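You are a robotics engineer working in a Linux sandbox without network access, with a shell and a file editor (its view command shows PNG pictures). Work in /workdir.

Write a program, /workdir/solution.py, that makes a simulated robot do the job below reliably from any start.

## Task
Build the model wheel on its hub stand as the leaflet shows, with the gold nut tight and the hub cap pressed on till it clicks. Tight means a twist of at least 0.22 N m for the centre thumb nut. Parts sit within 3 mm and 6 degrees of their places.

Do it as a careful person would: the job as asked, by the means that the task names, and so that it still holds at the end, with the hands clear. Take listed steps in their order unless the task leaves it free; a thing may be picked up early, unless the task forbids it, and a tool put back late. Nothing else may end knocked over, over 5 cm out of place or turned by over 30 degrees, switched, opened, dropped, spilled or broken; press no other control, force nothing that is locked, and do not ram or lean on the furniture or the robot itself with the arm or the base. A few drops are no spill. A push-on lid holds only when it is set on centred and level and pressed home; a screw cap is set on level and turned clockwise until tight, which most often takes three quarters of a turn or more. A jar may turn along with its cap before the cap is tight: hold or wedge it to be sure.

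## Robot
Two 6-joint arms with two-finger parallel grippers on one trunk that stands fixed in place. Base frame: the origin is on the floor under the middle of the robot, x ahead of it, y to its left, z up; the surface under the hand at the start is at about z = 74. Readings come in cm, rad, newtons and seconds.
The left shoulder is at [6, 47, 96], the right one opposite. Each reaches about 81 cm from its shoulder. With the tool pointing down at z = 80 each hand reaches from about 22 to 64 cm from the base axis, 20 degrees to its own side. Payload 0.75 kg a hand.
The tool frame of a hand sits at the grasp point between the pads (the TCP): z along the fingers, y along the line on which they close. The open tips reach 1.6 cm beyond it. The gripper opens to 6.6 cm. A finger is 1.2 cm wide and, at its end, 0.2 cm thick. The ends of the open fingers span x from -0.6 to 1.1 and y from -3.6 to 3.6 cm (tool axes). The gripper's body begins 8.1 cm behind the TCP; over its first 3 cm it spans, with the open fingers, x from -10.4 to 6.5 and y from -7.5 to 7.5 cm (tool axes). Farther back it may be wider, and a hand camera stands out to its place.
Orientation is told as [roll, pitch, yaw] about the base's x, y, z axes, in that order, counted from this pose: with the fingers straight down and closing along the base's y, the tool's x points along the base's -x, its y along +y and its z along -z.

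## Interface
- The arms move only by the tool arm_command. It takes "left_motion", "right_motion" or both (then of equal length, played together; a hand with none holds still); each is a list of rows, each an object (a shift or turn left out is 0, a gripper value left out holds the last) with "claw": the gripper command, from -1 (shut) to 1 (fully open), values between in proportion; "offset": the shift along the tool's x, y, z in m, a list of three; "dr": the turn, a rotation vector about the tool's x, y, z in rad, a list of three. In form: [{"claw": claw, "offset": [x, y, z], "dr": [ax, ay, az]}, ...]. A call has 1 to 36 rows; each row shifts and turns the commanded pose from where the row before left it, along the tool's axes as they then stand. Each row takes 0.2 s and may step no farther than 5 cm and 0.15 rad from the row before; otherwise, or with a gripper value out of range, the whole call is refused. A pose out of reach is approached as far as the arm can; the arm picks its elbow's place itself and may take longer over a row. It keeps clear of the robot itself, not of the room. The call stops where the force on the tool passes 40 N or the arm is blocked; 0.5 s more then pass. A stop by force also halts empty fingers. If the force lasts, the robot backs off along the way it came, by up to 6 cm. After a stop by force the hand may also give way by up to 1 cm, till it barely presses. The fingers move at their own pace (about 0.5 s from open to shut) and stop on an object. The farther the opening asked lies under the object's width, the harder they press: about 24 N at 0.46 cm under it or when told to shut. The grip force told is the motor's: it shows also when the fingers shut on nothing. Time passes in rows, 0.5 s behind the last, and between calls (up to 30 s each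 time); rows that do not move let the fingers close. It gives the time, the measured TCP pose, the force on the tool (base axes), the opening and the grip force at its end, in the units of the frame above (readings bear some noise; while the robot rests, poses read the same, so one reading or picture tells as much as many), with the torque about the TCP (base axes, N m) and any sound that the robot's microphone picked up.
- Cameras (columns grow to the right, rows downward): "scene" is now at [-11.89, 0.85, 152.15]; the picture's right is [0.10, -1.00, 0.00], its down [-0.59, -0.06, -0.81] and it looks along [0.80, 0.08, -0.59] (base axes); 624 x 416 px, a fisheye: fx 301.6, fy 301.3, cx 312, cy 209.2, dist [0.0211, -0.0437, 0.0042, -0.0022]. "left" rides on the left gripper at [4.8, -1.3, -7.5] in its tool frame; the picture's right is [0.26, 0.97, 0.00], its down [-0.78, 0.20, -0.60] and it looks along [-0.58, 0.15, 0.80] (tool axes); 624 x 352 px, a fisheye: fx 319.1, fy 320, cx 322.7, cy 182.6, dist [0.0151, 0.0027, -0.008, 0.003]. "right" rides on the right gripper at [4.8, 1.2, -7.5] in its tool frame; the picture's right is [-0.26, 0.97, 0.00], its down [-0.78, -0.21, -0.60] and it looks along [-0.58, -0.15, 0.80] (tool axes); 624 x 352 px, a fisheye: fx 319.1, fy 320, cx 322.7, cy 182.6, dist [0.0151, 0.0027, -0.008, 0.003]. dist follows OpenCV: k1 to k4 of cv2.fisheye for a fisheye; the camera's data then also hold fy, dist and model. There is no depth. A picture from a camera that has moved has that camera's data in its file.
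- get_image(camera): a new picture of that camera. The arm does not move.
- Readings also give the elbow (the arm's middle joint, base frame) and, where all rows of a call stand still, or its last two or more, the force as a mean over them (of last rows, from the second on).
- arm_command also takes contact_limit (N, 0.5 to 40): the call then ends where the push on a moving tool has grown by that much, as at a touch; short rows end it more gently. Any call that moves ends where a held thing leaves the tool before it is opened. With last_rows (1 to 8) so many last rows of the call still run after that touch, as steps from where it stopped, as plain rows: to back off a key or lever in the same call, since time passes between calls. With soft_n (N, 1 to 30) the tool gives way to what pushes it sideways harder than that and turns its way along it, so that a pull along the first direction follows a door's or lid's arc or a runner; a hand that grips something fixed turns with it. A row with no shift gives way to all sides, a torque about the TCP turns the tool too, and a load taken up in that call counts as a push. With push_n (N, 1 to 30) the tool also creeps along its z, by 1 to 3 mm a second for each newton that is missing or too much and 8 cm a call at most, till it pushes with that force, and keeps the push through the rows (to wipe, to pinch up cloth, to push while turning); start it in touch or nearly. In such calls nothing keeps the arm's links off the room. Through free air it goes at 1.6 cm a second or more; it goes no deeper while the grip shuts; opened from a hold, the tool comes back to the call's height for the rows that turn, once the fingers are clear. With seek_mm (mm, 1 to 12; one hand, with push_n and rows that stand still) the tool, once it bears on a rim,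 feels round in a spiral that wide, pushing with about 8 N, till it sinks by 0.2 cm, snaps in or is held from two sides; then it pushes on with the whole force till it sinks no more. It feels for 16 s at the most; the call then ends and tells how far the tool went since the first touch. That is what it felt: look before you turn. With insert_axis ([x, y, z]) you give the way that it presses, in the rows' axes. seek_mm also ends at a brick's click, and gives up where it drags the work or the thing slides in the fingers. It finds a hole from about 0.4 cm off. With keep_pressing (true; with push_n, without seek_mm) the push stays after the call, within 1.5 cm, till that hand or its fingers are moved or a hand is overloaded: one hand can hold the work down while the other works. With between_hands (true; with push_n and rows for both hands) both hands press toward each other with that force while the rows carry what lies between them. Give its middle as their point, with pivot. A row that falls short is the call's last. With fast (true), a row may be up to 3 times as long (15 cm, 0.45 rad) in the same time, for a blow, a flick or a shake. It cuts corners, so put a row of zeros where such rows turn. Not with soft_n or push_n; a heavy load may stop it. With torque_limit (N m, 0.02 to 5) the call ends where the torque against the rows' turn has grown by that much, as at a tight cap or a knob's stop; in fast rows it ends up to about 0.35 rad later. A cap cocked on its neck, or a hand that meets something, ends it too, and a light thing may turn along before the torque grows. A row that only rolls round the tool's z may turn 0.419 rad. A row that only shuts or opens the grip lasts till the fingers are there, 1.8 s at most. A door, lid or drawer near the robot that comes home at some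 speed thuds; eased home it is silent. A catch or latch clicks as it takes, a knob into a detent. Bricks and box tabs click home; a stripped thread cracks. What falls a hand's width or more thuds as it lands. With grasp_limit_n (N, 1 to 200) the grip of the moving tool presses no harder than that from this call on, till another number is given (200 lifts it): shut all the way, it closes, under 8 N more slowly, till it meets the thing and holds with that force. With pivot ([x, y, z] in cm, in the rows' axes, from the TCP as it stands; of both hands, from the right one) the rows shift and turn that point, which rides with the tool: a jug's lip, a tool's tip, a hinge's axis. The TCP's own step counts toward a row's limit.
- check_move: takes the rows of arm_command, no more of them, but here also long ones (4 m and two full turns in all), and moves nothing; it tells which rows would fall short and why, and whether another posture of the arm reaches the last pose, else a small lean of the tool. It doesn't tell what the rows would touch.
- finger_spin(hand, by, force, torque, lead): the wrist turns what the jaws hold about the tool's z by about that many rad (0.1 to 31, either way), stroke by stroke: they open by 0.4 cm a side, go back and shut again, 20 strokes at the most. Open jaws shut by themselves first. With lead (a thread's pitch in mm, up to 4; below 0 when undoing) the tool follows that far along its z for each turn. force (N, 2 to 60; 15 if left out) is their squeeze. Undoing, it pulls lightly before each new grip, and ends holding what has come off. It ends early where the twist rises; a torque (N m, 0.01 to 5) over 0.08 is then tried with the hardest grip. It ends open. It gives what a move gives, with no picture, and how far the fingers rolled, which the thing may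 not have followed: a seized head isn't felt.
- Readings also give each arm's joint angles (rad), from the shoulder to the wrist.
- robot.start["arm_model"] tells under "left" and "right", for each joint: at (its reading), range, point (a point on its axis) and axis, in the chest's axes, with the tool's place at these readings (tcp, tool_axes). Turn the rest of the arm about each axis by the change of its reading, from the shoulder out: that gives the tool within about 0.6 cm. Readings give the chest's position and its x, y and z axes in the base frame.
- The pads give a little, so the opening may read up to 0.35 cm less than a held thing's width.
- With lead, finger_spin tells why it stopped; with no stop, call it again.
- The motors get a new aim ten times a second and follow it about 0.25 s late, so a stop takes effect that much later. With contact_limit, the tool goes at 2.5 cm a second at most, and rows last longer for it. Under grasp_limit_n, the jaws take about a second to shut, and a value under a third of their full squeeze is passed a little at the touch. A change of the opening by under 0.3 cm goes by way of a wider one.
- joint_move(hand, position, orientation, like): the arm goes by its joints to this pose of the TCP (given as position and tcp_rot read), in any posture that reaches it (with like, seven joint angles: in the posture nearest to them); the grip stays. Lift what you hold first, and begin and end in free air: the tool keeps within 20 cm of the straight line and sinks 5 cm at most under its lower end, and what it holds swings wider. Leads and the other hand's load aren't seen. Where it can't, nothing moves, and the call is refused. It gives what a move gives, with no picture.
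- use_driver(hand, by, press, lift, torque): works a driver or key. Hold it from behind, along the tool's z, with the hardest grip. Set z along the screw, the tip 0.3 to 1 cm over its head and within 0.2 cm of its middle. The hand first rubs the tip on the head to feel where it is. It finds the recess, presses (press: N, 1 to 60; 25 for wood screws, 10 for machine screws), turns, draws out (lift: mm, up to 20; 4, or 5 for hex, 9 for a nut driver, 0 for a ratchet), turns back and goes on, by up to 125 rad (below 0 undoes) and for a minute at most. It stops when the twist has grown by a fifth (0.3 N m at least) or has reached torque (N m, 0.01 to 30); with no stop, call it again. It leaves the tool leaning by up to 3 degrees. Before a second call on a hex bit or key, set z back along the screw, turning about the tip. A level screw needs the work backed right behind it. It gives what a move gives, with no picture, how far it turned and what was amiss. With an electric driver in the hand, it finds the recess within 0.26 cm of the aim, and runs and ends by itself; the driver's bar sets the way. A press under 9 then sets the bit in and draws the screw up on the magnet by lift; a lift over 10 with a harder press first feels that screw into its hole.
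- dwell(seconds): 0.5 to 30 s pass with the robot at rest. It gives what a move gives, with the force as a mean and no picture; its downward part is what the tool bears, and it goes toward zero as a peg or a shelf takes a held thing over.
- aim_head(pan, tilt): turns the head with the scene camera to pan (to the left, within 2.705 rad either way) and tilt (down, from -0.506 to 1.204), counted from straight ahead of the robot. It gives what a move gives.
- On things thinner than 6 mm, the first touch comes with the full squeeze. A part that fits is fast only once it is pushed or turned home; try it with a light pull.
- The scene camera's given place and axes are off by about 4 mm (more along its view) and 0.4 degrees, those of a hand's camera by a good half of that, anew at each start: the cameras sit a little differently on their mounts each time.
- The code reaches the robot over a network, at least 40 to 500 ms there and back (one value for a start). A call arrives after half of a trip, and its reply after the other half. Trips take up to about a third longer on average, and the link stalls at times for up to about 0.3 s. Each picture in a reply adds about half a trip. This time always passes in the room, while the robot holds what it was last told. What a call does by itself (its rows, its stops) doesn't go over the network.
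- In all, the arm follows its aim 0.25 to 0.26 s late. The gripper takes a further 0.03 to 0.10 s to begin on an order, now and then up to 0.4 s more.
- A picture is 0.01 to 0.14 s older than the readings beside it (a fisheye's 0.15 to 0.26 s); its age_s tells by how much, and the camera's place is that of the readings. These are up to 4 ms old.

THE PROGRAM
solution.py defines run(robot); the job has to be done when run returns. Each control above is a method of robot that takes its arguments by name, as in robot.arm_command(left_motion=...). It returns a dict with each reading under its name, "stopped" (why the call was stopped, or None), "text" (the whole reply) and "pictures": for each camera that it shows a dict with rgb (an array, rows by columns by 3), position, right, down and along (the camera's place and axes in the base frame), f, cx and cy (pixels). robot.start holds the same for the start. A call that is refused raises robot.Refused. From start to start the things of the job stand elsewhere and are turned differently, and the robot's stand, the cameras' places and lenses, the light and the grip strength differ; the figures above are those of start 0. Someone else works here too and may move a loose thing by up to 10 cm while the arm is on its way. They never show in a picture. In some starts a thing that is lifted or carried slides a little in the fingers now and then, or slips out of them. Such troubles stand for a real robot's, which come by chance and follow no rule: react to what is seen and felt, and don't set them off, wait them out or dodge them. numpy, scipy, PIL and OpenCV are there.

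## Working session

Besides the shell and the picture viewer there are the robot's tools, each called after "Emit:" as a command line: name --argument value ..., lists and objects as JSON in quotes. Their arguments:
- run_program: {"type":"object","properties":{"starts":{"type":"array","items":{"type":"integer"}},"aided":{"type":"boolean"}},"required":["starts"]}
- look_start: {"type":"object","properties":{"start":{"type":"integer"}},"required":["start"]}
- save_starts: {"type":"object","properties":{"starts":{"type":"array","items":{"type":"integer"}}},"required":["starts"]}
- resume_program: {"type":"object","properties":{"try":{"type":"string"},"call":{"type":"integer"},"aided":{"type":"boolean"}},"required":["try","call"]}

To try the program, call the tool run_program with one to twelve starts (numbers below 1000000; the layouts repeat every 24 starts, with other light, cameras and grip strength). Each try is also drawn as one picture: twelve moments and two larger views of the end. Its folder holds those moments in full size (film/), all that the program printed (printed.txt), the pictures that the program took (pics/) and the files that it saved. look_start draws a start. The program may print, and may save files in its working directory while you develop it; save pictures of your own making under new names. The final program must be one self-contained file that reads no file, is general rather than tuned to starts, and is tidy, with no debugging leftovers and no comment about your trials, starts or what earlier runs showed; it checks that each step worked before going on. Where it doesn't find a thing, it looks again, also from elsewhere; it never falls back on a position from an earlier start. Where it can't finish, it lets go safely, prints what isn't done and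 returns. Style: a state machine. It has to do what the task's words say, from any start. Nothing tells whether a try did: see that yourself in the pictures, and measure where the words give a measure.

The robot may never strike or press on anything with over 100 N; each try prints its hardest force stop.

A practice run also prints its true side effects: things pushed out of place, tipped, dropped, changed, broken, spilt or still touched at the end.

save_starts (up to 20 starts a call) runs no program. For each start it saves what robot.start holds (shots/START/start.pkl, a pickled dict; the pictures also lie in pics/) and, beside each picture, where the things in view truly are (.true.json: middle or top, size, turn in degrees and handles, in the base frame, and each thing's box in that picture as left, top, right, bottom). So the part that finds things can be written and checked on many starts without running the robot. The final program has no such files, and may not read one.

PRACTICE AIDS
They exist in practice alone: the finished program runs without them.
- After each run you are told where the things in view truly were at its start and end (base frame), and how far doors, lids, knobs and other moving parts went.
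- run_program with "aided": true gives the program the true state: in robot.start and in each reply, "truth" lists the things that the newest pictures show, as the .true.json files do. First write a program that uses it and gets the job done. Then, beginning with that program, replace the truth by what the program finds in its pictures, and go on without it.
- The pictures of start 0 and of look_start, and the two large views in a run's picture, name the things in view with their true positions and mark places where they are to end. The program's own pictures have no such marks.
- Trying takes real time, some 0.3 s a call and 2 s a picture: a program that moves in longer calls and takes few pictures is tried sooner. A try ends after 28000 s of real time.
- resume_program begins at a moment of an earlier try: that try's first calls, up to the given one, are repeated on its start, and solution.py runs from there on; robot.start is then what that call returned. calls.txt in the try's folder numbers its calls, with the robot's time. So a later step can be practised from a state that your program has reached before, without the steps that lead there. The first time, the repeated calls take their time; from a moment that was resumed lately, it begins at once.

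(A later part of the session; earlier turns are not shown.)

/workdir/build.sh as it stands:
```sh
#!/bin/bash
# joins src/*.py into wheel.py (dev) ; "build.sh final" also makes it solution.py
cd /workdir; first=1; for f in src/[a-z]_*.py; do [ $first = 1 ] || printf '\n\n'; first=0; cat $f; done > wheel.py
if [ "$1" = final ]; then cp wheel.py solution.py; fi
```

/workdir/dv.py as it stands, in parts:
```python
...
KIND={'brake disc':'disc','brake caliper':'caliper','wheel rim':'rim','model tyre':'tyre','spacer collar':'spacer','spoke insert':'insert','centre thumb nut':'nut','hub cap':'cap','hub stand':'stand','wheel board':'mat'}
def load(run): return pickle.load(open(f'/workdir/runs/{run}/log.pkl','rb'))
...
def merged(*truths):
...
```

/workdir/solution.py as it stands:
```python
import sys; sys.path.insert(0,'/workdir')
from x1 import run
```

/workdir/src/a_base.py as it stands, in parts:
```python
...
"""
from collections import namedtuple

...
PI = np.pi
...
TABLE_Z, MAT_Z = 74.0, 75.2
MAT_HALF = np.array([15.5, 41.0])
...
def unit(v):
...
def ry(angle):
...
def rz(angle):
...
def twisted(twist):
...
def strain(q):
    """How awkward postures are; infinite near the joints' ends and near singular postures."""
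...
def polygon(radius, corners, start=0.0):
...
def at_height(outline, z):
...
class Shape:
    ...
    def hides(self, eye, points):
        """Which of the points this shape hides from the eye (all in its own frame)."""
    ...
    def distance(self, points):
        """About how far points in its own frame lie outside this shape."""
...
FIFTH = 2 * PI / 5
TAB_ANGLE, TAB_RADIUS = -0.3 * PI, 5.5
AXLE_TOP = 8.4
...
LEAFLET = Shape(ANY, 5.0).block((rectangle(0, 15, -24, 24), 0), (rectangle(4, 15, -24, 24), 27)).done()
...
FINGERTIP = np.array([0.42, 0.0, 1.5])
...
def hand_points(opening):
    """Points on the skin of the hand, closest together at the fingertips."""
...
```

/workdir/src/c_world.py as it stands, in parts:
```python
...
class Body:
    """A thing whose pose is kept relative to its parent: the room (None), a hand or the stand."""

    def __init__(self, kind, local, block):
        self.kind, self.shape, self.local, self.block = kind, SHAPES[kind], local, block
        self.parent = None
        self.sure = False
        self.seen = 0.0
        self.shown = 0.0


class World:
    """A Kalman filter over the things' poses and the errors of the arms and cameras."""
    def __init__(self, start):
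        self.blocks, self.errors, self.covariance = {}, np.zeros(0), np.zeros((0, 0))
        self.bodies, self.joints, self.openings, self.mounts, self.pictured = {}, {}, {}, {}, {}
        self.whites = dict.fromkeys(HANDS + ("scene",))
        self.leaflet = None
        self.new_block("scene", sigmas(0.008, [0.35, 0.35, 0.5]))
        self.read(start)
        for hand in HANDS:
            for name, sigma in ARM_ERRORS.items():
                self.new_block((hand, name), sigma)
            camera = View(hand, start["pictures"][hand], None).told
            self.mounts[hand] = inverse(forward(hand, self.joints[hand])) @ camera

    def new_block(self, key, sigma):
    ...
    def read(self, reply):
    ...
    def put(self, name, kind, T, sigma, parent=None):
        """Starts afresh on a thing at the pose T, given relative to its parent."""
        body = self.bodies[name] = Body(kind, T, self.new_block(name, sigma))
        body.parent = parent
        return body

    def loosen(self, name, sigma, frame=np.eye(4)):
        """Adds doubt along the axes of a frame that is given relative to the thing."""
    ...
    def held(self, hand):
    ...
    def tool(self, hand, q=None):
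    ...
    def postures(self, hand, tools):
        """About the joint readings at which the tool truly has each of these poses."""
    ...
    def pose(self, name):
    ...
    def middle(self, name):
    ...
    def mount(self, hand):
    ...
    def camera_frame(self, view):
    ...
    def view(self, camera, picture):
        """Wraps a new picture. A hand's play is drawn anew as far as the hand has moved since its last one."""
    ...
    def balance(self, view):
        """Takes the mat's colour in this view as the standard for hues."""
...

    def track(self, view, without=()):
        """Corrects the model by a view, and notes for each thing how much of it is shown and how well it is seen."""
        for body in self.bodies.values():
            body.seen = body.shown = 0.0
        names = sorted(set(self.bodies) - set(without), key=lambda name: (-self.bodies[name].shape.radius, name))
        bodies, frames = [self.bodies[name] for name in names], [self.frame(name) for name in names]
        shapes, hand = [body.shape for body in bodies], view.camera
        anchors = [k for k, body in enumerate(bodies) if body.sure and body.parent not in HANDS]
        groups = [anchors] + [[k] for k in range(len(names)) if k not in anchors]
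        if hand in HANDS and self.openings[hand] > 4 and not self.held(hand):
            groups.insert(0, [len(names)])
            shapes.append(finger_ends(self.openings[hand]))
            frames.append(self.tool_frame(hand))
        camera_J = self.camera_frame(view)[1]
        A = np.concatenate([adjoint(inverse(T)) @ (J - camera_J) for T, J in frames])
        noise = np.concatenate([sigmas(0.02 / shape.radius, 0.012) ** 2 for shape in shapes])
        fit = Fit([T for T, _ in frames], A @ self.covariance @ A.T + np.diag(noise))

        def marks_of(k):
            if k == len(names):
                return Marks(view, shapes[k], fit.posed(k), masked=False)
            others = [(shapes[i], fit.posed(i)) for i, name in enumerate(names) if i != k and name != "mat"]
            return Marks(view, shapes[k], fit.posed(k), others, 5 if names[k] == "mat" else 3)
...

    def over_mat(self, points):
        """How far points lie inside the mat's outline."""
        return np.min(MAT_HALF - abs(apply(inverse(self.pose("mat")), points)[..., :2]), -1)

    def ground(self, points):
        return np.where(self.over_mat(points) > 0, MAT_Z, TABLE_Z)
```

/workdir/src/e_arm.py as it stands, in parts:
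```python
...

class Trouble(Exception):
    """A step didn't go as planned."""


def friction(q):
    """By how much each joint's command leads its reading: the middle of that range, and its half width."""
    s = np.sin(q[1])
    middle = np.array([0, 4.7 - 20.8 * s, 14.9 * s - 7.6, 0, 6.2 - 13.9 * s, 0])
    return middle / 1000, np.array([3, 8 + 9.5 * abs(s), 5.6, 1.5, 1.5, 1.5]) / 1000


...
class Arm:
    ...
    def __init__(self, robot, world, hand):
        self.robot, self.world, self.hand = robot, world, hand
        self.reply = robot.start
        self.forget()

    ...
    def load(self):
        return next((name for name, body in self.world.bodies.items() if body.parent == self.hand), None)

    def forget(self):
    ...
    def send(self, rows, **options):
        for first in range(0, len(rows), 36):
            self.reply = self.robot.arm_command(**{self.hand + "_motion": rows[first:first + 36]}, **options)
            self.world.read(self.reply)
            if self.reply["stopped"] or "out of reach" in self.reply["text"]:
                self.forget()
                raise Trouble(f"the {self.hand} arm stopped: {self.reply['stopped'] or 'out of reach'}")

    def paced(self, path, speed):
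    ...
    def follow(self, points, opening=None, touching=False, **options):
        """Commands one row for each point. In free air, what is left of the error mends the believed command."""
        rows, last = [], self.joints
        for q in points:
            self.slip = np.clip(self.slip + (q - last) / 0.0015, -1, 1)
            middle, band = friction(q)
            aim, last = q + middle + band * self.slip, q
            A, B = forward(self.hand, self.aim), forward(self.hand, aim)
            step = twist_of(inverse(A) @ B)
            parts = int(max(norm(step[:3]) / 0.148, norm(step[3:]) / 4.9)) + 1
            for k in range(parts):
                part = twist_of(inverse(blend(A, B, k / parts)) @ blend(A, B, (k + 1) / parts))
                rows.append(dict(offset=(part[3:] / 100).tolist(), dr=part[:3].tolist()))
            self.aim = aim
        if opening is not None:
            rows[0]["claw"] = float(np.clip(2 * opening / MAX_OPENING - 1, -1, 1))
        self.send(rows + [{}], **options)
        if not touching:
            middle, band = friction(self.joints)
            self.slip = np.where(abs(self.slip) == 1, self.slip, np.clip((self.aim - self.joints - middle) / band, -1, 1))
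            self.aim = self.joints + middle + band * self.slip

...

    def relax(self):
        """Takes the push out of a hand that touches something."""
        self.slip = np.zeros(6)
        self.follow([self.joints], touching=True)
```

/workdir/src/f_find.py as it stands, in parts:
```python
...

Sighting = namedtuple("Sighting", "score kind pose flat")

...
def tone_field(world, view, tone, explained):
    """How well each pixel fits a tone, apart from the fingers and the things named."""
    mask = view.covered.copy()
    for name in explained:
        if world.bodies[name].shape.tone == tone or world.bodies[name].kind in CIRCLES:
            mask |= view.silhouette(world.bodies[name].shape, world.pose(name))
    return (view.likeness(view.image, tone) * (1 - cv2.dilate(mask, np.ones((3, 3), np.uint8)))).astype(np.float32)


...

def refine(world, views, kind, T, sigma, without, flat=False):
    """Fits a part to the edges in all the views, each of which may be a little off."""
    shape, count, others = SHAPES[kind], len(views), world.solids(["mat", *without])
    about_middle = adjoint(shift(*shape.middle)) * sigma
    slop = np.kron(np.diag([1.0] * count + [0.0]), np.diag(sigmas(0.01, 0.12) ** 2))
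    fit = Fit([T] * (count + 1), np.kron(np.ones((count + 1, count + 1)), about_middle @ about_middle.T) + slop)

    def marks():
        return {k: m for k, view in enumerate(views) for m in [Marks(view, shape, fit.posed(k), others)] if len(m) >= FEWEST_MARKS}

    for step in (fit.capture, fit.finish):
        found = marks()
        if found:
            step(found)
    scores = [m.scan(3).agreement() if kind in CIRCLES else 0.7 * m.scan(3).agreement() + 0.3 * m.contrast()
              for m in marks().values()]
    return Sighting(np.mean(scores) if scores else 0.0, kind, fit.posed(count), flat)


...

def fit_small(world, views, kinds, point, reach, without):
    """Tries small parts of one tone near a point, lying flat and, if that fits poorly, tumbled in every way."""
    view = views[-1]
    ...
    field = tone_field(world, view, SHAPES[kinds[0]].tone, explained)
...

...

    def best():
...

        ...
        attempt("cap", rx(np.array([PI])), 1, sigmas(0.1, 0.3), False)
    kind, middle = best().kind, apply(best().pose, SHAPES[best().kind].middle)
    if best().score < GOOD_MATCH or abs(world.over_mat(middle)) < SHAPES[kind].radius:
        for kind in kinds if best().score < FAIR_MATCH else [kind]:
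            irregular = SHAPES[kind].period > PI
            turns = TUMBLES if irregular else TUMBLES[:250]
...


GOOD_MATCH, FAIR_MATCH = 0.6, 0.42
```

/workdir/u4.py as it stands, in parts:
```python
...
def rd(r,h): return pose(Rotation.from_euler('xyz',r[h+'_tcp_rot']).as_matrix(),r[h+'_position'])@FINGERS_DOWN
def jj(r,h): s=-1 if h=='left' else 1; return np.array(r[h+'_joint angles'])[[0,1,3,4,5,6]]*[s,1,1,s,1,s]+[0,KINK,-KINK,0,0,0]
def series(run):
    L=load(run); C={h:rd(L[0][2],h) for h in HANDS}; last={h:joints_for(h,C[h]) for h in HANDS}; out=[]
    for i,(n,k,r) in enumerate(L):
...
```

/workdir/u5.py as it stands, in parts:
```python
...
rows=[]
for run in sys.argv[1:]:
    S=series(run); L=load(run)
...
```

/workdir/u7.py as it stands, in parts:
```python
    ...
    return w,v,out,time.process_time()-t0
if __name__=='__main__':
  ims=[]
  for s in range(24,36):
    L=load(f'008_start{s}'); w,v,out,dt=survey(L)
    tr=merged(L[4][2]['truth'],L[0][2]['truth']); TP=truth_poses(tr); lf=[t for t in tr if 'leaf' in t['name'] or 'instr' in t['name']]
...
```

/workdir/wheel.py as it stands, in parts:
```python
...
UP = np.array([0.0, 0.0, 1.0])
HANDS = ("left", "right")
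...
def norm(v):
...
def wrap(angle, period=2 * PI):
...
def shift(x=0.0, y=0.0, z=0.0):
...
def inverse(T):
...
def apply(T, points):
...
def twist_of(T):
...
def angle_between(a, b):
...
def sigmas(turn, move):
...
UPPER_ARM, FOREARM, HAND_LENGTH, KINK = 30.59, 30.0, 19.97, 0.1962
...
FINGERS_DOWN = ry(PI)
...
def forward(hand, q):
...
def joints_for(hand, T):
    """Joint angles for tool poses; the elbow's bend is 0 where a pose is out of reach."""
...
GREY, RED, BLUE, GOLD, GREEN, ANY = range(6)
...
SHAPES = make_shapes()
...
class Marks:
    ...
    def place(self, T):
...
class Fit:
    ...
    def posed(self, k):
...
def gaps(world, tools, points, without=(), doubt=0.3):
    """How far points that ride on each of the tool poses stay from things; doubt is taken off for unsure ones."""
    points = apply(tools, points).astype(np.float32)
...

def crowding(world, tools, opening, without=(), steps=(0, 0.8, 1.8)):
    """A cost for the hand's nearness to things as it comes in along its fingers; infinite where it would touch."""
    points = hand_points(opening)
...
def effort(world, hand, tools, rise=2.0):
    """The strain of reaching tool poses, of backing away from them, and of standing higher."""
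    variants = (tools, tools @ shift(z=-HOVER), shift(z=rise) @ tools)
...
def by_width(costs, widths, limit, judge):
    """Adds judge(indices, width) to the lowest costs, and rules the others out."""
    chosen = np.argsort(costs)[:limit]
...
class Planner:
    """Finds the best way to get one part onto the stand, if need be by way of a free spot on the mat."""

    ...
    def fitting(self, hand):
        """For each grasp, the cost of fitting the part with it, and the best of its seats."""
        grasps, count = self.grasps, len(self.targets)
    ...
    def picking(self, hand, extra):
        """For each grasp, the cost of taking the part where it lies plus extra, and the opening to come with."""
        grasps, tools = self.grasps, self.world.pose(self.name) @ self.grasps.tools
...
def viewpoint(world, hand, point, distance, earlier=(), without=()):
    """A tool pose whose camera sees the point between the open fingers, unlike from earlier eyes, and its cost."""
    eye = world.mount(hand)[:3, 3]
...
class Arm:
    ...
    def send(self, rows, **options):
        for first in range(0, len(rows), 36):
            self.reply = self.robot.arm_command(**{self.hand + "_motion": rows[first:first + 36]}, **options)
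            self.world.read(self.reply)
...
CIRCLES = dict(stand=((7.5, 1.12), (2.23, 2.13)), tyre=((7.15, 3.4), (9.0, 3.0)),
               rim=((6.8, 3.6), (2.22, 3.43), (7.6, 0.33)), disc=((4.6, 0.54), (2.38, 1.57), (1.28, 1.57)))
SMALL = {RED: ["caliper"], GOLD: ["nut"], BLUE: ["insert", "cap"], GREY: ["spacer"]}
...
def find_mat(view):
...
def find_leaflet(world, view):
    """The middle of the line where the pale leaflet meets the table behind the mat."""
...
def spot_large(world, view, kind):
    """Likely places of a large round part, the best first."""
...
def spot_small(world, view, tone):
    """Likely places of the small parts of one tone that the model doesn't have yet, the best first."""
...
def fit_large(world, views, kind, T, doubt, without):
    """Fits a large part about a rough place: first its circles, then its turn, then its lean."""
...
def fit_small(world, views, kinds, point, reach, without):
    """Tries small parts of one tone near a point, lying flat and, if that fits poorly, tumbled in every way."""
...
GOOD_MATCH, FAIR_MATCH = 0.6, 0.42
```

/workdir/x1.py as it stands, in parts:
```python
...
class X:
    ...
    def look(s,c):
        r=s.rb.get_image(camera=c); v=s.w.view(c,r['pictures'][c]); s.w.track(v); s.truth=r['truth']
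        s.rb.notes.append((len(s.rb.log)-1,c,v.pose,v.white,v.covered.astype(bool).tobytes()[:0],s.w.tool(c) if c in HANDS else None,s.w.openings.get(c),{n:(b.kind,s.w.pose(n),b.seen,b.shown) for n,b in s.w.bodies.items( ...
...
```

```bash
cd /workdir && python - <<'E'
p='src/c_world.py'; s=open(p).read()
s=s.replace('''        """Starts afresh on a thing at the pose T, given relative to its parent."""
        body = self.bodies[name] = Body(kind, T, self.new_block(name, sigma))
        body.parent = parent
        return body
''','''        """Starts afresh on a thing that has the pose T in the room and rides with parent."""
        body = self.bodies[name] = Body(kind, inverse(self.pose(parent)) @ T, parent, self.new_block(name, np.zeros(6)))
        self.loosen(name, sigma * sigmas([1, 1, body.shape.period > 0], 1), shift(*body.shape.middle))
        return body
''')
s=s.replace('''    def __init__(self, kind, local, block):
        self.kind, self.shape, self.local, self.block = kind, SHAPES[kind], local, block
        self.parent = None
''','''    def __init__(self, kind, local, parent, block):
        self.kind, self.shape, self.local, self.parent, self.block = kind, SHAPES[kind], local, parent, block
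''').replace("its parent: the room (None), a hand or the stand.","its parent: the room (None), a hand or another thing.")
open(p,'w').write(s)
E
./build.sh; cat > u8.py <<'E'
from dv import *
def err(kind,T,tr):
    m=apply(T,SHAPES[kind].middle); c=[t for t in tr if KIND.get(t['name']) in SMALL.get(SHAPES[kind].tone,[])+[kind]]
    c=[t for t in c if (KIND[t['name']] in CIRCLES)==(kind in CIRCLES)]
    t=min(c,key=lambda t:norm(np.array(t['centre'])-m)); per=SHAPES[kind].period
    dy=np.degrees(wrap(np.arctan2(T[1,0],T[0,0])-np.radians(t['yaw']),per)) if per else 0
    return KIND[t['name']],norm(m-t['centre']),np.degrees(angle_between(T[:3,2],UP)),t['tilt'],dy
def start_world(L,i):
    w=World(L[0][2]); v=w.view('scene',L[i][2]['pictures']['scene'])
    T=find_mat(v); w.whites['scene']=v.white
    w.put('mat','mat',T,sigmas([1e-3,1e-3,.03],[1,1,.02])).sure=True; w.track(v); w.balance(v); w.leaflet=find_leaflet(w,v)
    for kind in CIRCLES: w.put(kind,kind,spot_large(w,v,kind)[0].pose,sigmas([.003,.003,.03] if kind=='stand' else .03,[.25,.25,.02 if kind=='stand' else .2]),'mat')
    for tone,kinds in SMALL.items():
        for k,s in enumerate(spot_small(w,v,tone)[:6 if tone==BLUE else 1]): w.put(s.kind+str(k),s.kind,s.pose,sigmas(.15,.4),'mat')
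    return w
if __name__=='__main__':
  stats={}
  for s in map(int,sys.argv[1:]):
    L=load(f'008_start{s}'); w=start_world(L,4); tr=merged(L[4][2]['truth'],L[0][2]['truth'])
    for i,(name,kw,r) in enumerate(L):
        if i<=4 or name!='get_image': 
            if name=='arm_command': w.read(r)
            continue
        c=kw['camera']; v=w.view(c,r['pictures'][c]); w.track(v); line=''
        for n,b in list(w.bodies.items()):
            d=norm(w.middle(n)-v.eye)
            if not b.sure and b.shown>0.8 and d<30+b.shape.radius*1.5:
                t0=time.process_time()
                x=fit_large(w,[v],b.kind,w.pose(n),0.6,[n]) if b.kind in CIRCLES else fit_small(w,[v],SMALL[b.shape.tone],w.middle(n),2,[n])
                dt=time.process_time()-t0
                if x.score>FAIR_MATCH: w.put(n,x.kind,x.pose,sigmas([.004,.004,.05],[.3,.3,.03]) if x.flat else sigmas(.06,.3),'mat').sure=True; w.track(v)
                k,e,ti,tt,dy=err(x.kind,w.pose(n) if x.score>FAIR_MATCH else x.pose,tr)
                bad=k!=x.kind or e>0.6 or abs(ti-tt)>5 or (abs(dy)>4 and not tt) or x.score<0.5
                stats.setdefault(k,[]).append((x.score,dt,bad))
                if bad: print(s,i,n,x.kind,k,'d%.0f score %.2f flat %d err %.2f tilt %.0f/%.0f dyaw %.0f  %.1fs'%(d,x.score,x.flat,e,ti,tt,dy,dt))
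  for k,a in stats.items(): a=np.array(a); print(k,len(a),'bad',a[:,2].sum(),'score',np.percentile(a[:,0],[0,25,50,100]),'t %.1f'%a[:,1].mean())
E
(python u8.py 24 25 26 27 28 29 > o1.txt 2>&1 &) ; python u8.py 30 31 32 33 34 35 > o2.txt 2>&1; sleep 8; cat o1.txt o2.txt
```

```text
24 6 stand stand stand d32 score 0.77 flat 1 err 0.82 tilt 0/0 dyaw 1  0.5s
24 6 disc disc disc d37 score 0.89 flat 1 err 0.89 tilt 0/0 dyaw 0  0.0s
25 6 nut0 nut nut d28 score 0.86 flat 1 err 0.63 tilt 0/0 dyaw 13  0.1s
25 6 insert0 insert insert d29 score 0.79 flat 1 err 0.85 tilt 0/0 dyaw 0  0.1s
25 17 caliper0 caliper caliper d26 score 0.84 flat 1 err 1.01 tilt 0/0 dyaw 2  0.1s
26 6 caliper0 caliper caliper d28 score 0.95 flat 1 err 0.67 tilt 0/0 dyaw -0  0.3s
26 29 insert0 insert insert d29 score 0.81 flat 0 err 0.40 tilt 154/0 dyaw 2  0.3s
27 6 stand stand stand d36 score 0.68 flat 1 err 0.35 tilt 0/0 dyaw 10  0.5s
28 6 stand stand stand d32 score 0.87 flat 1 err 0.63 tilt 0/0 dyaw 1  0.5s
28 17 nut0 nut nut d27 score 0.83 flat 1 err 0.75 tilt 0/0 dyaw -3  0.0s
28 29 insert2 cap insert d34 score 0.60 flat 0 err 0.99 tilt 28/32 dyaw 0  0.2s
stand 3 bad 3.0 score [0.68 0.72 0.77 0.87] t 0.5
disc 2 bad 1.0 score [0.79 0.81 0.84 0.89] t 0.0
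caliper 6 bad 2.0 score [0.72 0.8  0.85 0.95] t 0.1
nut 2 bad 2.0 score [0.83 0.84 0.85 0.86] t 0.1
insert 10 bad 3.0 score [0.6  0.77 0.79 0.87] t 0.2
spacer 2 bad 0.0 score [0.56 0.58 0.6  0.64] t 0.1
tyre 1 bad 0.0 score [0.72 0.72 0.72 0.72] t 0.1
30 6 spacer0 spacer spacer d30 score 0.77 flat 1 err 0.83 tilt 0/0 dyaw 0  0.0s
31 6 nut0 nut nut d31 score 0.96 flat 1 err 0.21 tilt 0/0 dyaw -6  0.0s
32 17 nut0 nut nut d30 score 0.81 flat 1 err 0.43 tilt 0/0 dyaw -5  0.0s
33 6 spacer0 spacer spacer d30 score 0.87 flat 0 err 0.57 tilt 17/0 dyaw 0  0.1s
33 17 insert4 insert insert d35 score 0.67 flat 1 err 0.63 tilt 0/0 dyaw 1  0.3s
34 29 insert4 insert insert d28 score 0.44 flat 1 err 0.33 tilt 0/0 dyaw -0  0.3s
35 17 nut0 nut nut d28 score 0.78 flat 1 err 0.57 tilt 0/0 dyaw -13  0.0s
35 17 spacer0 spacer spacer d33 score 0.66 flat 0 err 0.81 tilt 15/0 dyaw 0  0.1s
35 29 insert1 insert insert d28 score 0.91 flat 0 err 0.33 tilt 168/0 dyaw 1  0.3s
spacer 4 bad 3.0 score [0.66 0.72 0.75 0.87] t 0.1
insert 11 bad 3.0 score [0.44 0.73 0.77 0.91] t 0.3
stand 4 bad 0.0 score [0.72 0.77 0.79 0.82] t 0.5
nut 3 bad 3.0 score [0.78 0.8  0.81 0.96] t 0.0
caliper 3 bad 0.0 score [0.73 0.81 0.88 0.88] t 0.1
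disc 1 bad 0.0 score [0.74 0.74 0.74 0.74] t 0.0
```

```bash
cd /workdir && cat > u9.py <<'E'
from dv import *
from u4 import jj
L=load('009_start8')
print([k for k in L[5][2].keys()])
import collections
c=collections.Counter()
for i,(n,kw,r) in enumerate(L):
    for l in r.get('text','').split('\n'):
        k=l.split(':')[0][:60]
        if not k.startswith(('left_','right_','time_s','chest','head')): c[k]+=1
print(c.most_common(14))
idx=[i for i,(n,kw,r) in enumerate(L) if kw.get('torque_limit')]
for i in idx[-5:]+[idx[-1]+2,idx[-1]+3]:
    n,kw,r=L[i]; h='left' if 'left_motion' in kw else 'right'
    print(i,len(kw.get(h+'_motion',[])),r['time_s'],r.get('stopped'),r[h+'_position'],r[h+'_joint angles'][-1],r[h+'_wrist_torque'],r[h+'_force'],r[h+'_width'])
print(L[idx[-1]][2]['text'][:400])
d=[]
for n,kw,r in L:
    if n=='arm_command':
        for h in HANDS:
            T=pose(Rotation.from_euler('xyz',r[h+'_tcp_rot']).as_matrix(),r[h+'_position'])@FINGERS_DOWN
            d.append(np.r_[1000*(jj(r,h)-joints_for(h,T)),1000*twist_of(inverse(T)@forward(h,jj(r,h)))])
d=np.array(d); print(d[::2].mean(0),d[::2].std(0),d[1::2].mean(0),d[1::2].std(0),sep='\n')
E
sed -i 's/^for run in/if __name__=="__main__":\n for run in/' /dev/null; grep -n "def jj" -A4 u4.py; python - <<'E'
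s=open('/workdir/u9.py').read().replace("from u4 import jj","def jj(r,h):\n    s=-1 if h=='left' else 1\n    return np.array(r[h+'_joint angles'])[[0,1,3,4,5,6]]*[s,1,1,s,1,s]+[0,KINK,-KINK,0,0,0]")
open('/workdir/u9.py','w').write(s)
E
python u9.py
```

```text
3:def jj(r,h): s=-1 if h=='left' else 1; return np.array(r[h+'_joint angles'])[[0,1,3,4,5,6]]*[s,1,1,s,1,s]+[0,KINK,-KINK,0,0,0]
4-def series(run):
5-    L=load(run); C={h:rd(L[0][2],h) for h in HANDS}; last={h:joints_for(h,C[h]) for h in HANDS}; out=[]
6-    for i,(n,k,r) in enumerate(L):
7-        if n!='arm_command': continue
['stopped', 'text', 'time_s', 'left_position', 'left_tcp_rot', 'left_force', 'left_wrist_torque', 'left_width', 'left_finger_force', 'left_joint angles', 'left_elbow', 'right_position', 'right_tcp_rot', 'right_force', 'right_wrist_torque', 'right_width', 'right_finger_force', 'right_joint angles', 'right_elbow', "left joints allow a turn about the tool's z of", 'chest position', 'chest axes', 'head pan, tilt', 'truth', 'pictures']
[("right joints allow a turn about the tool's z of", 264), ('taken', 93), ("left joints allow a turn about the tool's z of", 43), ('the right tool went since the first touch', 4), ('stopped in row 3 (right hand)', 4), ('stopped in row 10 (right hand)', 1)]
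253 12 445.9 None [41.4, 0.97, 83.46] -0.379 [-0.04, 0.4, 0.05] [10.1, 12.5, -3.5] 3.37
254 12 448.9 None [41.6, 0.73, 83.39] 0.941 [0.39, 0.01, 0.06] [-6.3, -11.6, -0.1] 3.37
255 8 451.1 None [41.59, 0.58, 83.37] 1.48 [0.43, -0.09, 0.09] [-10.8, -16.3, 0.1] 3.36
262 12 465.2 None [41.39, 0.9, 83.72] -0.382 [-0.07, 0.32, 0.04] [10.8, 14.2, 1.2] 3.31
263 12 468.0 stopped in row 10 (right hand): the torque grew by the amount asked; the commanded pose is now the measured one [41.5, 0.77, 83.68] 0.721 [-0.04, 0.05, -0.23] [-0.4, -0.2, 0.0] 3.3
265 2 469.3 None [41.52, 0.78, 83.68] 0.709 [-0.27, 0.14, -0.14] [6.4, 8.7, 4.5] 3.3
266 1 470.3 None [41.52, 0.78, 83.67] 0.695 [0.11, 0.02, 0.01] [0.2, 0.7, -0.2] 4.2
time_s: 468.0
left_position: [32.69, 47.41, 108.02]
left_tcp_rot: [0.014, 0.021, -0.014]
left_force: [0.1, 0.2, -0.8]
left_wrist_torque: [-0.02, 0.01, 0.02]
left_width: 6.56
left_finger_force: 0.1
left_joint angles: [-0.003, -0.29, 0.0, 1.808, -0.016, 1.642, -0.019]
left_elbow: [3.11, 47.01, 126.51]
right_position: [41.5, 0.77, 83.68]
right_tcp_rot: [0.0, -0.187, 0.284]
right_force: [-0.4, -0.2, 0
[ -1.3    0.07  -1.14   1.32   0.23  -0.28  -1.35  -0.83   0.91 -17.09  -8.6  -30.5 ]
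[ 0.62  0.73  0.95  0.68  1.    0.78  0.69  1.84  0.55 25.34 11.48 34.79]
[-0.14  0.53 -1.09  0.05  1.09 -0.78 -0.01  0.98 -0.61  6.74 -5.36 -2.59]
[ 0.71  1.16  1.91  1.21  1.58  1.14  1.09  1.01  1.11 30.88 29.89 37.21]sed: couldn't edit /dev/null: not a regular file
```

```bash
cd /workdir && python - <<'E'
p='src/c_world.py'; s=open(p).read()
s=s.replace('''    def track(self, view, without=()):
        """Corrects the model by a view, and notes for each thing how much of it is shown and how well it is seen."""
        for body in self.bodies.values():
            body.seen = body.shown = 0.0
        names = sorted(set(self.bodies) - set(without), key=lambda name: (-self.bodies[name].shape.radius, name))
''','''    def track(self, view, doubted=None):
        """Corrects the model by a view, and notes for each thing how much of it is shown and how well it is seen."""
        for body in self.bodies.values():
            body.seen = body.shown = 0.0
        names = sorted(self.bodies, key=lambda name: (-self.bodies[name].shape.radius, name))
''')
s=s.replace("if body.sure and body.parent not in HANDS]","if body.sure and body.parent not in HANDS and names[k] != doubted]")
s=s.replace('''        camera_J = self.camera_frame(view)[1]
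        A =''','''        view.pose, camera_J = self.camera_frame(view)
        A =''')
s=s.replace('''    def over_mat(''','''    def track_doubting(self, view, name, sigma, frame=np.eye(4)):
        """Tracks as usual, unless the view fits clearly better if one thing has shifted by about sigma."""
        rivals = [copy.copy(self) for _ in range(2)]
        for rival, share in zip(rivals, (0.5, 1.0)):
            rival.errors, rival.covariance = self.errors.copy(), self.covariance.copy()
            rival.bodies = {key: copy.copy(body) for key, body in self.bodies.items()}
            rival.loosen(name, share * sigma, frame)
        self.track(view, name)
        for rival in rivals:
            if self.bodies[name].seen < 0.85:
                rival.track(view, name)
                if rival.bodies[name].seen > self.bodies[name].seen + 0.1:
                    self.errors, self.covariance, self.bodies = rival.errors, rival.covariance, rival.bodies
        view.pose = self.camera_frame(view)[0]

    def over_mat(''')
i=s.index("\n    def ground(")
s=s[:i]
open(p,'w').write(s)

p='src/a_base.py'; s=open(p).read()
s=s.replace("from collections import namedtuple","import copy\nfrom collections import Counter, namedtuple")
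open(p,'w').write(s)

p='src/e_arm.py'; s=open(p).read()
s=s.replace('''        return next((name for name, body in self.world.bodies.items() if body.parent == self.hand), None)''','''        return self.world.held(self.hand)''')
s=s.replace("np.array([3, 8 + 9.5","np.array([2.2, 8 + 9.5")
s=s.replace('''        rows, last = [], self.joints
        for q in points:
            self.slip = np.clip(self.slip + (q - last) / 0.0015, -1, 1)
            middle, band = friction(q)
            aim, last = q + middle + band * self.slip, q
''','''        rows, last = [], self.joints
        for q in points:
            ahead = q - last
            last = q - np.where(ahead * self.slip < 0, np.clip(ahead, -DEAD_BAND, DEAD_BAND), 0)
            self.slip = np.clip(self.slip + (ahead - (q - last)) / 0.0008, -1, 1)
            middle, band = friction(q)
            aim = q + middle + band * self.slip
''')
s=s.replace('''class Trouble(''','''DEAD_BAND = np.array([0.3, 0.6, 1.0, 1.0, 1.0, 1.0]) / 1000


class Trouble(''')
s=s.replace('''    def relax(self):''','''    def push(self, force, rows=8, **options):
        """Presses straight down with a force."""
        self.send([{}] * (rows - 1), push_n=force, insert_axis=(-self.tool[2, :3]).tolist(), **options)
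        self.forget()

    def relax(self):''')
s=s.replace('''            self.world.read(self.reply)
''','''            self.world.read(self.reply)
            self.heard += self.reply["text"].lower().count("click")
''').replace('''        self.reply = robot.start
''','''        self.reply, self.heard = robot.start, 0
''')
s=s.replace('''            if self.reply["stopped"] or "out of reach" in self.reply["text"]:
                self.forget()
                raise Trouble(f"the {self.hand} arm stopped: {self.reply['stopped'] or 'out of reach'}")
''','''            if self.reply["stopped"] or "out of reach" in self.reply["text"]:
                self.forget()
                raise Stopped(f"the {self.hand} arm stopped: {self.reply['stopped'] or 'out of reach'}")
''').replace('''def friction(q)''','''class Stopped(Trouble):
    """A move ended before its last row."""


def friction(q)''')
open(p,'w').write(s)

p='src/f_find.py'; s=open(p).read()
s=s.replace(" or world.bodies[name].kind in CIRCLES:",":")
s=s.replace('''

GOOD_MATCH, FAIR_MATCH = 0.6, 0.42
''','')
s=s.replace('''Sighting = namedtuple''','''GOOD_MATCH, FAIR_MATCH = 0.65, 0.42

Sighting = namedtuple''')
s=s.replace('''    return Sighting(np.mean(scores) if scores else 0.0, kind, fit.posed(count), flat)
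''','''    T = fit.posed(count)
    return Sighting(np.mean(scores or [0.0]) - unlikeliness(world, shape, T, without), kind, T, flat)
''')
s=s.replace('''def refine(world''','''def unlikeliness(world, shape, T, without):
    """A penalty for a pose at which a thing would float, stick in something, fall over or be upside down."""
    points = np.r_[shape.corners, shape.probes]
    gap = gaps(world, T[None], points, without, doubt=0)[0]
    feet = apply(T, points[gap < max(gap.min(), 0) + 0.3])[:, :2].astype(np.float32)
    overhang = -cv2.pointPolygonTest(cv2.convexHull(feet), apply(T, shape.middle)[:2].tolist(), True)
    return 0.1 * (np.clip(overhang - 0.3, 0, 1) + np.clip(abs(gap.min()) - 0.3, 0, 1) + 0.3 * (T[2, 2] < 0.5))


def refine(world''')
s=s.replace('''    kind, middle = best().kind, apply(best().pose, SHAPES[best().kind].middle)
    if best().score < GOOD_MATCH or abs(world.over_mat(middle)) < SHAPES[kind].radius:
        for kind in kinds if best().score < FAIR_MATCH else [kind]:
''','''    if not plain(world, best()):
        for kind in kinds:
''')
s=s.replace('''def fit_small(''','''def plain(world, sighting):
    """Whether a sighting leaves no doubt: a good match of a part that lies flat, away from the mat's edge."""
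    shape = SHAPES[sighting.kind]
    return sighting.flat and sighting.score > GOOD_MATCH and abs(world.over_mat(sighting.pose[:3, 3])) > min(shape.radius, 3)


def fit_small(''')
s+='''

def recognise(world, views, name):
    """Works out from close views what lies where a thing is believed to be, and how it lies."""
    body = world.bodies[name]
    if body.kind in CIRCLES:
        return fit_large(world, views, body.kind, world.pose(name), 0.6, [name])
    return fit_small(world, views, SMALL[body.shape.tone], world.middle(name), 2.0, [name])
'''
open(p,'w').write(s)
E
cat > src/d_plan.py <<'E'
# ------------------------------------------------------------------------------------------- planning

MAX_OPENING = 6.6
PAD = np.array([0.42, 0.0, 1.1])
HOVER = 3.5
ANY_TURN = np.radians(np.arange(0, 360, 15))

# What each part sits on, where, and at which turns about the axle. Entry is the height over its seat at which
# it first meets something that it has to fit; rest is where lowering ends: the fingers don't fit between tyre
# and rim, the nut stops on its thread and the cap on its catch.
Seat = namedtuple("Seat", "base place turns entry rest")
SEATS = dict(
    disc=Seat("stand", shift(z=2.16), ANY_TURN, 2.95, 0.0),
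    caliper=Seat("stand", shift(4.95, 0, 1.15), [TAB_ANGLE], 1.05, 0.0),
    rim=Seat("stand", shift(z=1.76), FIFTH * np.arange(5), 1.7, 0.0),
    tyre=Seat("stand", shift(z=2.13), ANY_TURN, 3.25, 1.45),
    spacer=Seat("stand", shift(z=5.18), ANY_TURN, 3.25, 0.0),
    nut=Seat("stand", shift(z=6.07), ANY_TURN, 2.35, 1.17),
    insert=Seat("rim", shift(5.1, 0, 2.4), FIFTH * (np.arange(5) + 0.5), 1.3, 0.0),
    cap=Seat("stand", shift(z=7.37), ANY_TURN, 1.05, 0.25))
WHEEL_RADIUS = 9.2

# Ways to pinch a part: tool poses in the part's frame, the widths there, and costs.
Grasps = namedtuple("Grasps", "tools widths costs")


def pinches(*kinds):
    pitches = np.radians(np.arange(-180, 180, 7.5))
    tools, widths, costs = [], [], []
    for frames, width, heights, cost in kinds:
        for frame in frames:
            for rank, height in enumerate(heights):
                for flip in (0, PI):
                    tools.append(frame @ shift(z=height) @ rz(flip) @ ry(pitches) @ FINGERS_DOWN @ shift(*-PAD))
                    widths += [width] * len(pitches)
                    costs.append(cost + 0.15 * rank + 0.6 * np.minimum(pitches ** 2, 1.5))
    return Grasps(np.concatenate(tools), np.array(widths), np.concatenate(costs))


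ACROSS = rz(ANY_TURN[:12])
GRASPS = dict(
    disc=pinches((ACROSS, 4.76, (1.1, 1.3), 0)),
    caliper=pinches(([shift(0.55)], 2.78, (1.3, 1.7, 0.9), 0), ([rz(PI / 2)], 2.47, (2.0,), 2)),
    rim=pinches((rz(FIFTH * (np.arange(5) + 0.5)) @ shift(6.58) @ rz(PI / 2), 0.75, (1.8, 2.4), 0)),
    tyre=pinches((rz(ANY_TURN) @ shift(8.17) @ rz(PI / 2), 2.05, (2.45, 2.65), 0)),
    spacer=pinches((ACROSS, 3.6, (0.52, 0.7, 0.9), 0)),
    nut=pinches((ACROSS[1::2], 3.42, (0.85, 0.65, 1.05), 0), (ACROSS[::2], 3.48, (0.85, 0.65), 0.5)),
    insert=pinches(([shift(0.15)], 0.6, (1.38, 1.6), 0), ([rz(PI / 2)], 2.85, (0.55, 0.3), 2)),
    cap=pinches((ACROSS, 2.5, (0.62, 0.85, 0.4), 0)))

# The target is a seat (relative to the seat's base) if the plan is final, and otherwise a spot in the room.
Plan = namedtuple("Plan", "cost hand grasp width opening target final")
NO_PLAN = Plan(np.inf, *[None] * 6)


def cheapest(plans):
    return min(plans, key=lambda plan: plan.cost, default=NO_PLAN)


def gaps(world, tools, points, without=(), doubt=0.3):
    """How far points that ride on each of the tool poses stay from things; doubt is taken off for unsure ones."""
    points = apply(tools, points).astype(np.float32)
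    gap = points[..., 2] - TABLE_Z
    if world.leaflet is not None:
        gap = np.minimum(gap, LEAFLET.distance(apply(inverse(world.leaflet), points)))
    for name, body in world.bodies.items():
        T = world.pose(name)
        corners = apply(T, body.shape.corners)
        near = np.all((points > corners.min(0) - 3) & (points < corners.max(0) + 3), -1)
        if name not in without and near.any():
            gap[near] = np.minimum(gap[near], body.shape.distance(apply(inverse(T), points[near])) - doubt * (not body.sure))
    return gap


def crowding(world, tools, opening, without=(), leeway=0.0):
    """A cost for the hand's nearness to things as it comes in along its fingers; infinite where it would touch."""
    points = hand_points(opening)
    margins = 0.04 + 0.06 * (FINGERTIP[2] - points[:, 2])
    cost = np.zeros(len(tools))
    for back in (0, 0.8, 1.8):
        free = np.isfinite(cost)
        if free.any():
            slack = gaps(world, tools[free] @ shift(z=-back), points, without) - margins
            cost[free] += np.where(slack.min(1) < -leeway, np.inf, 0.5 * np.sum(np.maximum(0.4 - slack, 0) ** 2, 1))
    return cost


def effort(world, hand, tools, rise=2.0):
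    """The strain of reaching tool poses, of backing away from them, and of standing higher."""
    variants = (tools, tools @ shift(z=-HOVER), shift(z=rise) @ tools)
    joints = [world.postures(hand, T) for T in variants]
    smooth = np.all([abs(q - joints[0]).max(-1) < 1.0 for q in joints], 0)
    return np.where(smooth, np.max([strain(q) for q in joints], 0), np.inf)


def judged(costs, limit, judge, widths=0.0):
    """Adds judge(indices, width) to the lowest costs, and rules the others out."""
    chosen, widths = np.argsort(costs)[:limit], np.broadcast_to(widths, len(costs))
    chosen = chosen[np.isfinite(costs[chosen])]
    result = np.full(len(costs), np.inf)
    for width in np.unique(widths[chosen]):
        i = chosen[widths[chosen] == width]
        result[i] = costs[i] + judge(i, width)
    return result


def clear_height(kind):
    """How far over its seat a part is free of the stand."""
    seat = SEATS[kind]
    return AXLE_TOP + 1 - seat.place[2, 3] if kind in ("disc", "rim") else seat.entry + 1.2


class Planner:
    """Finds the best way to get one part onto the stand, if need be by way of a free spot on the mat."""

    def __init__(self, world, name, turns, leeway=0.0):
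        self.world, self.name, self.kind, self.leeway = world, name, world.bodies[name].kind, leeway
        self.grasps, self.seat = GRASPS[self.kind], SEATS[self.kind]
        self.targets = rz(np.array(turns)) @ self.seat.place
        self.fits = {hand: self.fitting(hand, self.grasps) for hand in HANDS}

    def crowding(self, tools, opening, without=()):
        return crowding(self.world, tools, opening, without, self.leeway)

    def fitting(self, hand, grasps):
        """For each grasp, the cost of fitting the part with it, and the best of its seats."""
        count, usable = len(self.targets), np.nonzero(grasps.tools[:, 2, 2] < -0.3)[0]
        table = np.full((len(grasps.tools), count), np.inf)
        if len(usable):
            low = self.seat.rest if self.kind == "tyre" else 0.0
            seats = self.world.pose(self.seat.base) @ shift(z=low) @ self.targets
            tools, widths = (seats @ grasps.tools[usable, None]).reshape(-1, 4, 4), np.repeat(grasps.widths[usable], count)
            _, first, copies = np.unique(tools.reshape(-1, 16).round(2) + 0.0, axis=0, return_index=True, return_inverse=True)
            costs = judged(effort(self.world, hand, tools[first], clear_height(self.kind) - low), 700,
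                           lambda i, width: self.crowding(tools[first[i]], width + 0.7, [self.name]), widths[first])
            table[usable] = costs[copies.ravel()].reshape(-1, count)
        return table.min(1), table.argmin(1)

    def picking(self, hand, extra):
        """For each grasp, the cost of taking the part where it lies plus extra, and the opening to come with."""
        grasps, tools = self.grasps, self.world.pose(self.name) @ self.grasps.tools
        costs = np.where(tools[:, 2, 2] < -0.45, effort(self.world, hand, tools) + grasps.costs + extra, np.inf)
        costs += 0.5 * tools[:, 2, 1] ** 2
        openings = np.minimum(grasps.widths + np.array([[1.8], [0.9]]), MAX_OPENING)
        options = np.array([judged(costs + 0.5 * k, 400, lambda i, width: self.crowding(tools[i], width), row)
                            for k, row in enumerate(openings)])
        return options.min(0), openings[options.argmin(0), np.arange(len(costs))]

    def direct(self, hand):
        fit, seat = self.fits[hand]
        costs, openings = self.picking(hand, fit)
        i = costs.argmin()
        return Plan(costs[i], hand, self.grasps.tools[i], self.grasps.widths[i], openings[i], self.targets[seat[i]], True)

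    def spots(self):
        """Upright poses on free parts of the mat away from the wheel, and what it would cost to go on from each."""
        world, shape = self.world, SHAPES[self.kind]
        reach = MAT_HALF - min(0.75 * shape.radius + 1, 8)
        grid = np.stack(np.meshgrid(*[np.linspace(-r, r, int(r / 1.2)) for r in reach], [MAT_Z - TABLE_Z]), -1)
        places = np.array([shift(*p) for p in apply(world.pose("mat"), grid.reshape(-1, 3))])
        ring = np.concatenate([at_height(polygon(shape.radius * r, 20), 1.0) for r in (0.1, 0.55, 1)])
        room = np.minimum(gaps(world, places, ring, ["mat", self.name]).min(1), 2.2)
        room = np.minimum(room, norm((places - world.pose("stand"))[:, :2, 3]) - WHEEL_RADIUS - shape.radius - 1)
        order = np.argsort(norm(places[:, :2, 3] - [30, 0]) - 8 * room)
        spots = (places[order[room[order] > 0.6][:24], None] @ rz(ANY_TURN[::2])).reshape(-1, 4, 4)
        onward = np.full(len(spots), np.inf)
        for hand in HANDS:
            costs = self.fits[hand][0] + self.grasps.costs
            good = np.nonzero(np.isfinite(costs) & (self.grasps.tools[:, 2, 2] < -0.78))[0]
            good = good[np.argsort(costs[good])[:120]]
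            if len(good):
                onward = np.minimum(onward, (effort(world, hand, spots[:, None] @ self.grasps.tools[good]) + costs[good]).min(1))
        return spots, onward

    def setting_down(self, hand, grasp, width, spots, onward, most_lean):
        """Puts a part held by this grasp down as near to upright as the hand can, where going on is cheap."""
        shape, plans = SHAPES[self.kind], []
        side = np.sign(np.cross(grasp[:3, 2], -UP) @ grasp[:3, 1]) or 1.0
        leans = angle_between(grasp[:3, 2], -UP) - np.array([0.9, 0.78, 0.66])
        for lean in [0.0, *leans[(leans > 0) & (leans < most_lean)]] if len(spots) else []:
            tipped = twisted(np.r_[grasp[:3, 1] * side * lean, 0, 0, 0])
            tipped[:3, 3] = -apply(tipped, shape.middle)
            tipped[2, 3] -= apply(tipped, shape.corners)[:, 2].min()
            tools = spots @ tipped @ grasp
            costs = judged(onward + 4 * lean + effort(self.world, hand, tools), 12,
                           lambda k, _: self.crowding(tools[k], width + 0.7, [self.name]))
            plans.append(Plan(costs.min(), hand, grasp, width, None, spots[costs.argmin()] @ tipped, False))
        return cheapest(plans)

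    def indirect(self, hand, spots, onward):
        grasps, tilt = self.grasps, angle_between(self.world.pose(self.name)[:3, 2], UP)
        costs, openings = self.picking(hand, 2 + 3 * np.maximum(angle_between(grasps.tools[:, :3, 2], -UP) - 0.65, 0))
        best = NO_PLAN
        for i in np.argsort(costs)[:40]:
            if costs[i] + onward.min(initial=np.inf) < best.cost:
                plan = self.setting_down(hand, grasps.tools[i], grasps.widths[i], spots, onward, tilt - 0.5)
                best = cheapest([best, plan._replace(cost=plan.cost + costs[i], opening=openings[i])])
        return best

    def aside(self):
        spots = self.spots()
        return cheapest([self.indirect(hand, *spots) for hand in HANDS])

    def best(self):
        plan = cheapest([self.direct(hand) for hand in HANDS])
        return plan if plan.cost < 3.0 else cheapest([plan, self.aside()])

    def as_held(self, plan, final):
        """Mends a plan for the way the part really sits in the hand."""
        grasp = inverse(self.world.bodies[self.name].local)
        if final:
            costs, seat = self.fitting(plan.hand, Grasps(grasp[None], np.array([plan.width]), None))
            return plan._replace(cost=costs[0], grasp=grasp, target=self.targets[seat[0]], final=True)
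        spots, onward = self.spots()
        return self.setting_down(plan.hand, grasp, plan.width, spots, np.minimum(onward, 20), PI)


def viewpoint(world, hand, point, distance, earlier=(), without=()):
    """A tool pose whose camera sees the point between the open fingers, unlike from earlier eyes, and its cost."""
    eye = world.mount(hand)[:3, 3]
    turns = (rz(ANY_TURN)[:, None] @ ry(np.radians([-60, -45, -30, -15, 0, 15, 30, 45]))).reshape(-1, 4, 4)
    turns = np.concatenate([turns @ rz(roll) @ FINGERS_DOWN for roll in (0, PI / 2, -PI / 2)])
    ranges = distance + np.array([0, 5, 10])
    tools = np.concatenate([shift(*point) @ turns @ shift(*-(eye + r * unit(FINGERTIP - eye))) for r in ranges])
    joints, eyes = world.postures(hand, tools), apply(tools, eye[None])[:, 0]
    costs = strain(joints) + 0.25 * norm(joints - world.joints[hand]) + np.repeat([0, 0.6, 1.4], len(turns))
    costs += 3 * np.maximum(angle_between(eyes - point, UP) - 0.55, 0) ** 2 + 0.5 * (1 + tools[:, 2, 2])
    for other in earlier:
        costs += 6 * np.maximum(0.55 - angle_between(eyes - point, other - point), 0)

    def judge(i, _):
        blocked = np.zeros(len(i))
        for name in set(world.bodies) - {"mat", *without}:
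            back = inverse(world.pose(name))
            blocked += world.bodies[name].shape.hides(apply(back, point), apply(back, eyes[i]))
        return 2 * blocked + np.where(gaps(world, tools[i], hand_points(MAX_OPENING)).min(1) < 2.5, np.inf, 0)

    costs = judged(costs, 150, judge)
    return tools[costs.argmin()], costs.min()
E
./build.sh; python -c "import wheel"
```

```text
(no output)
```

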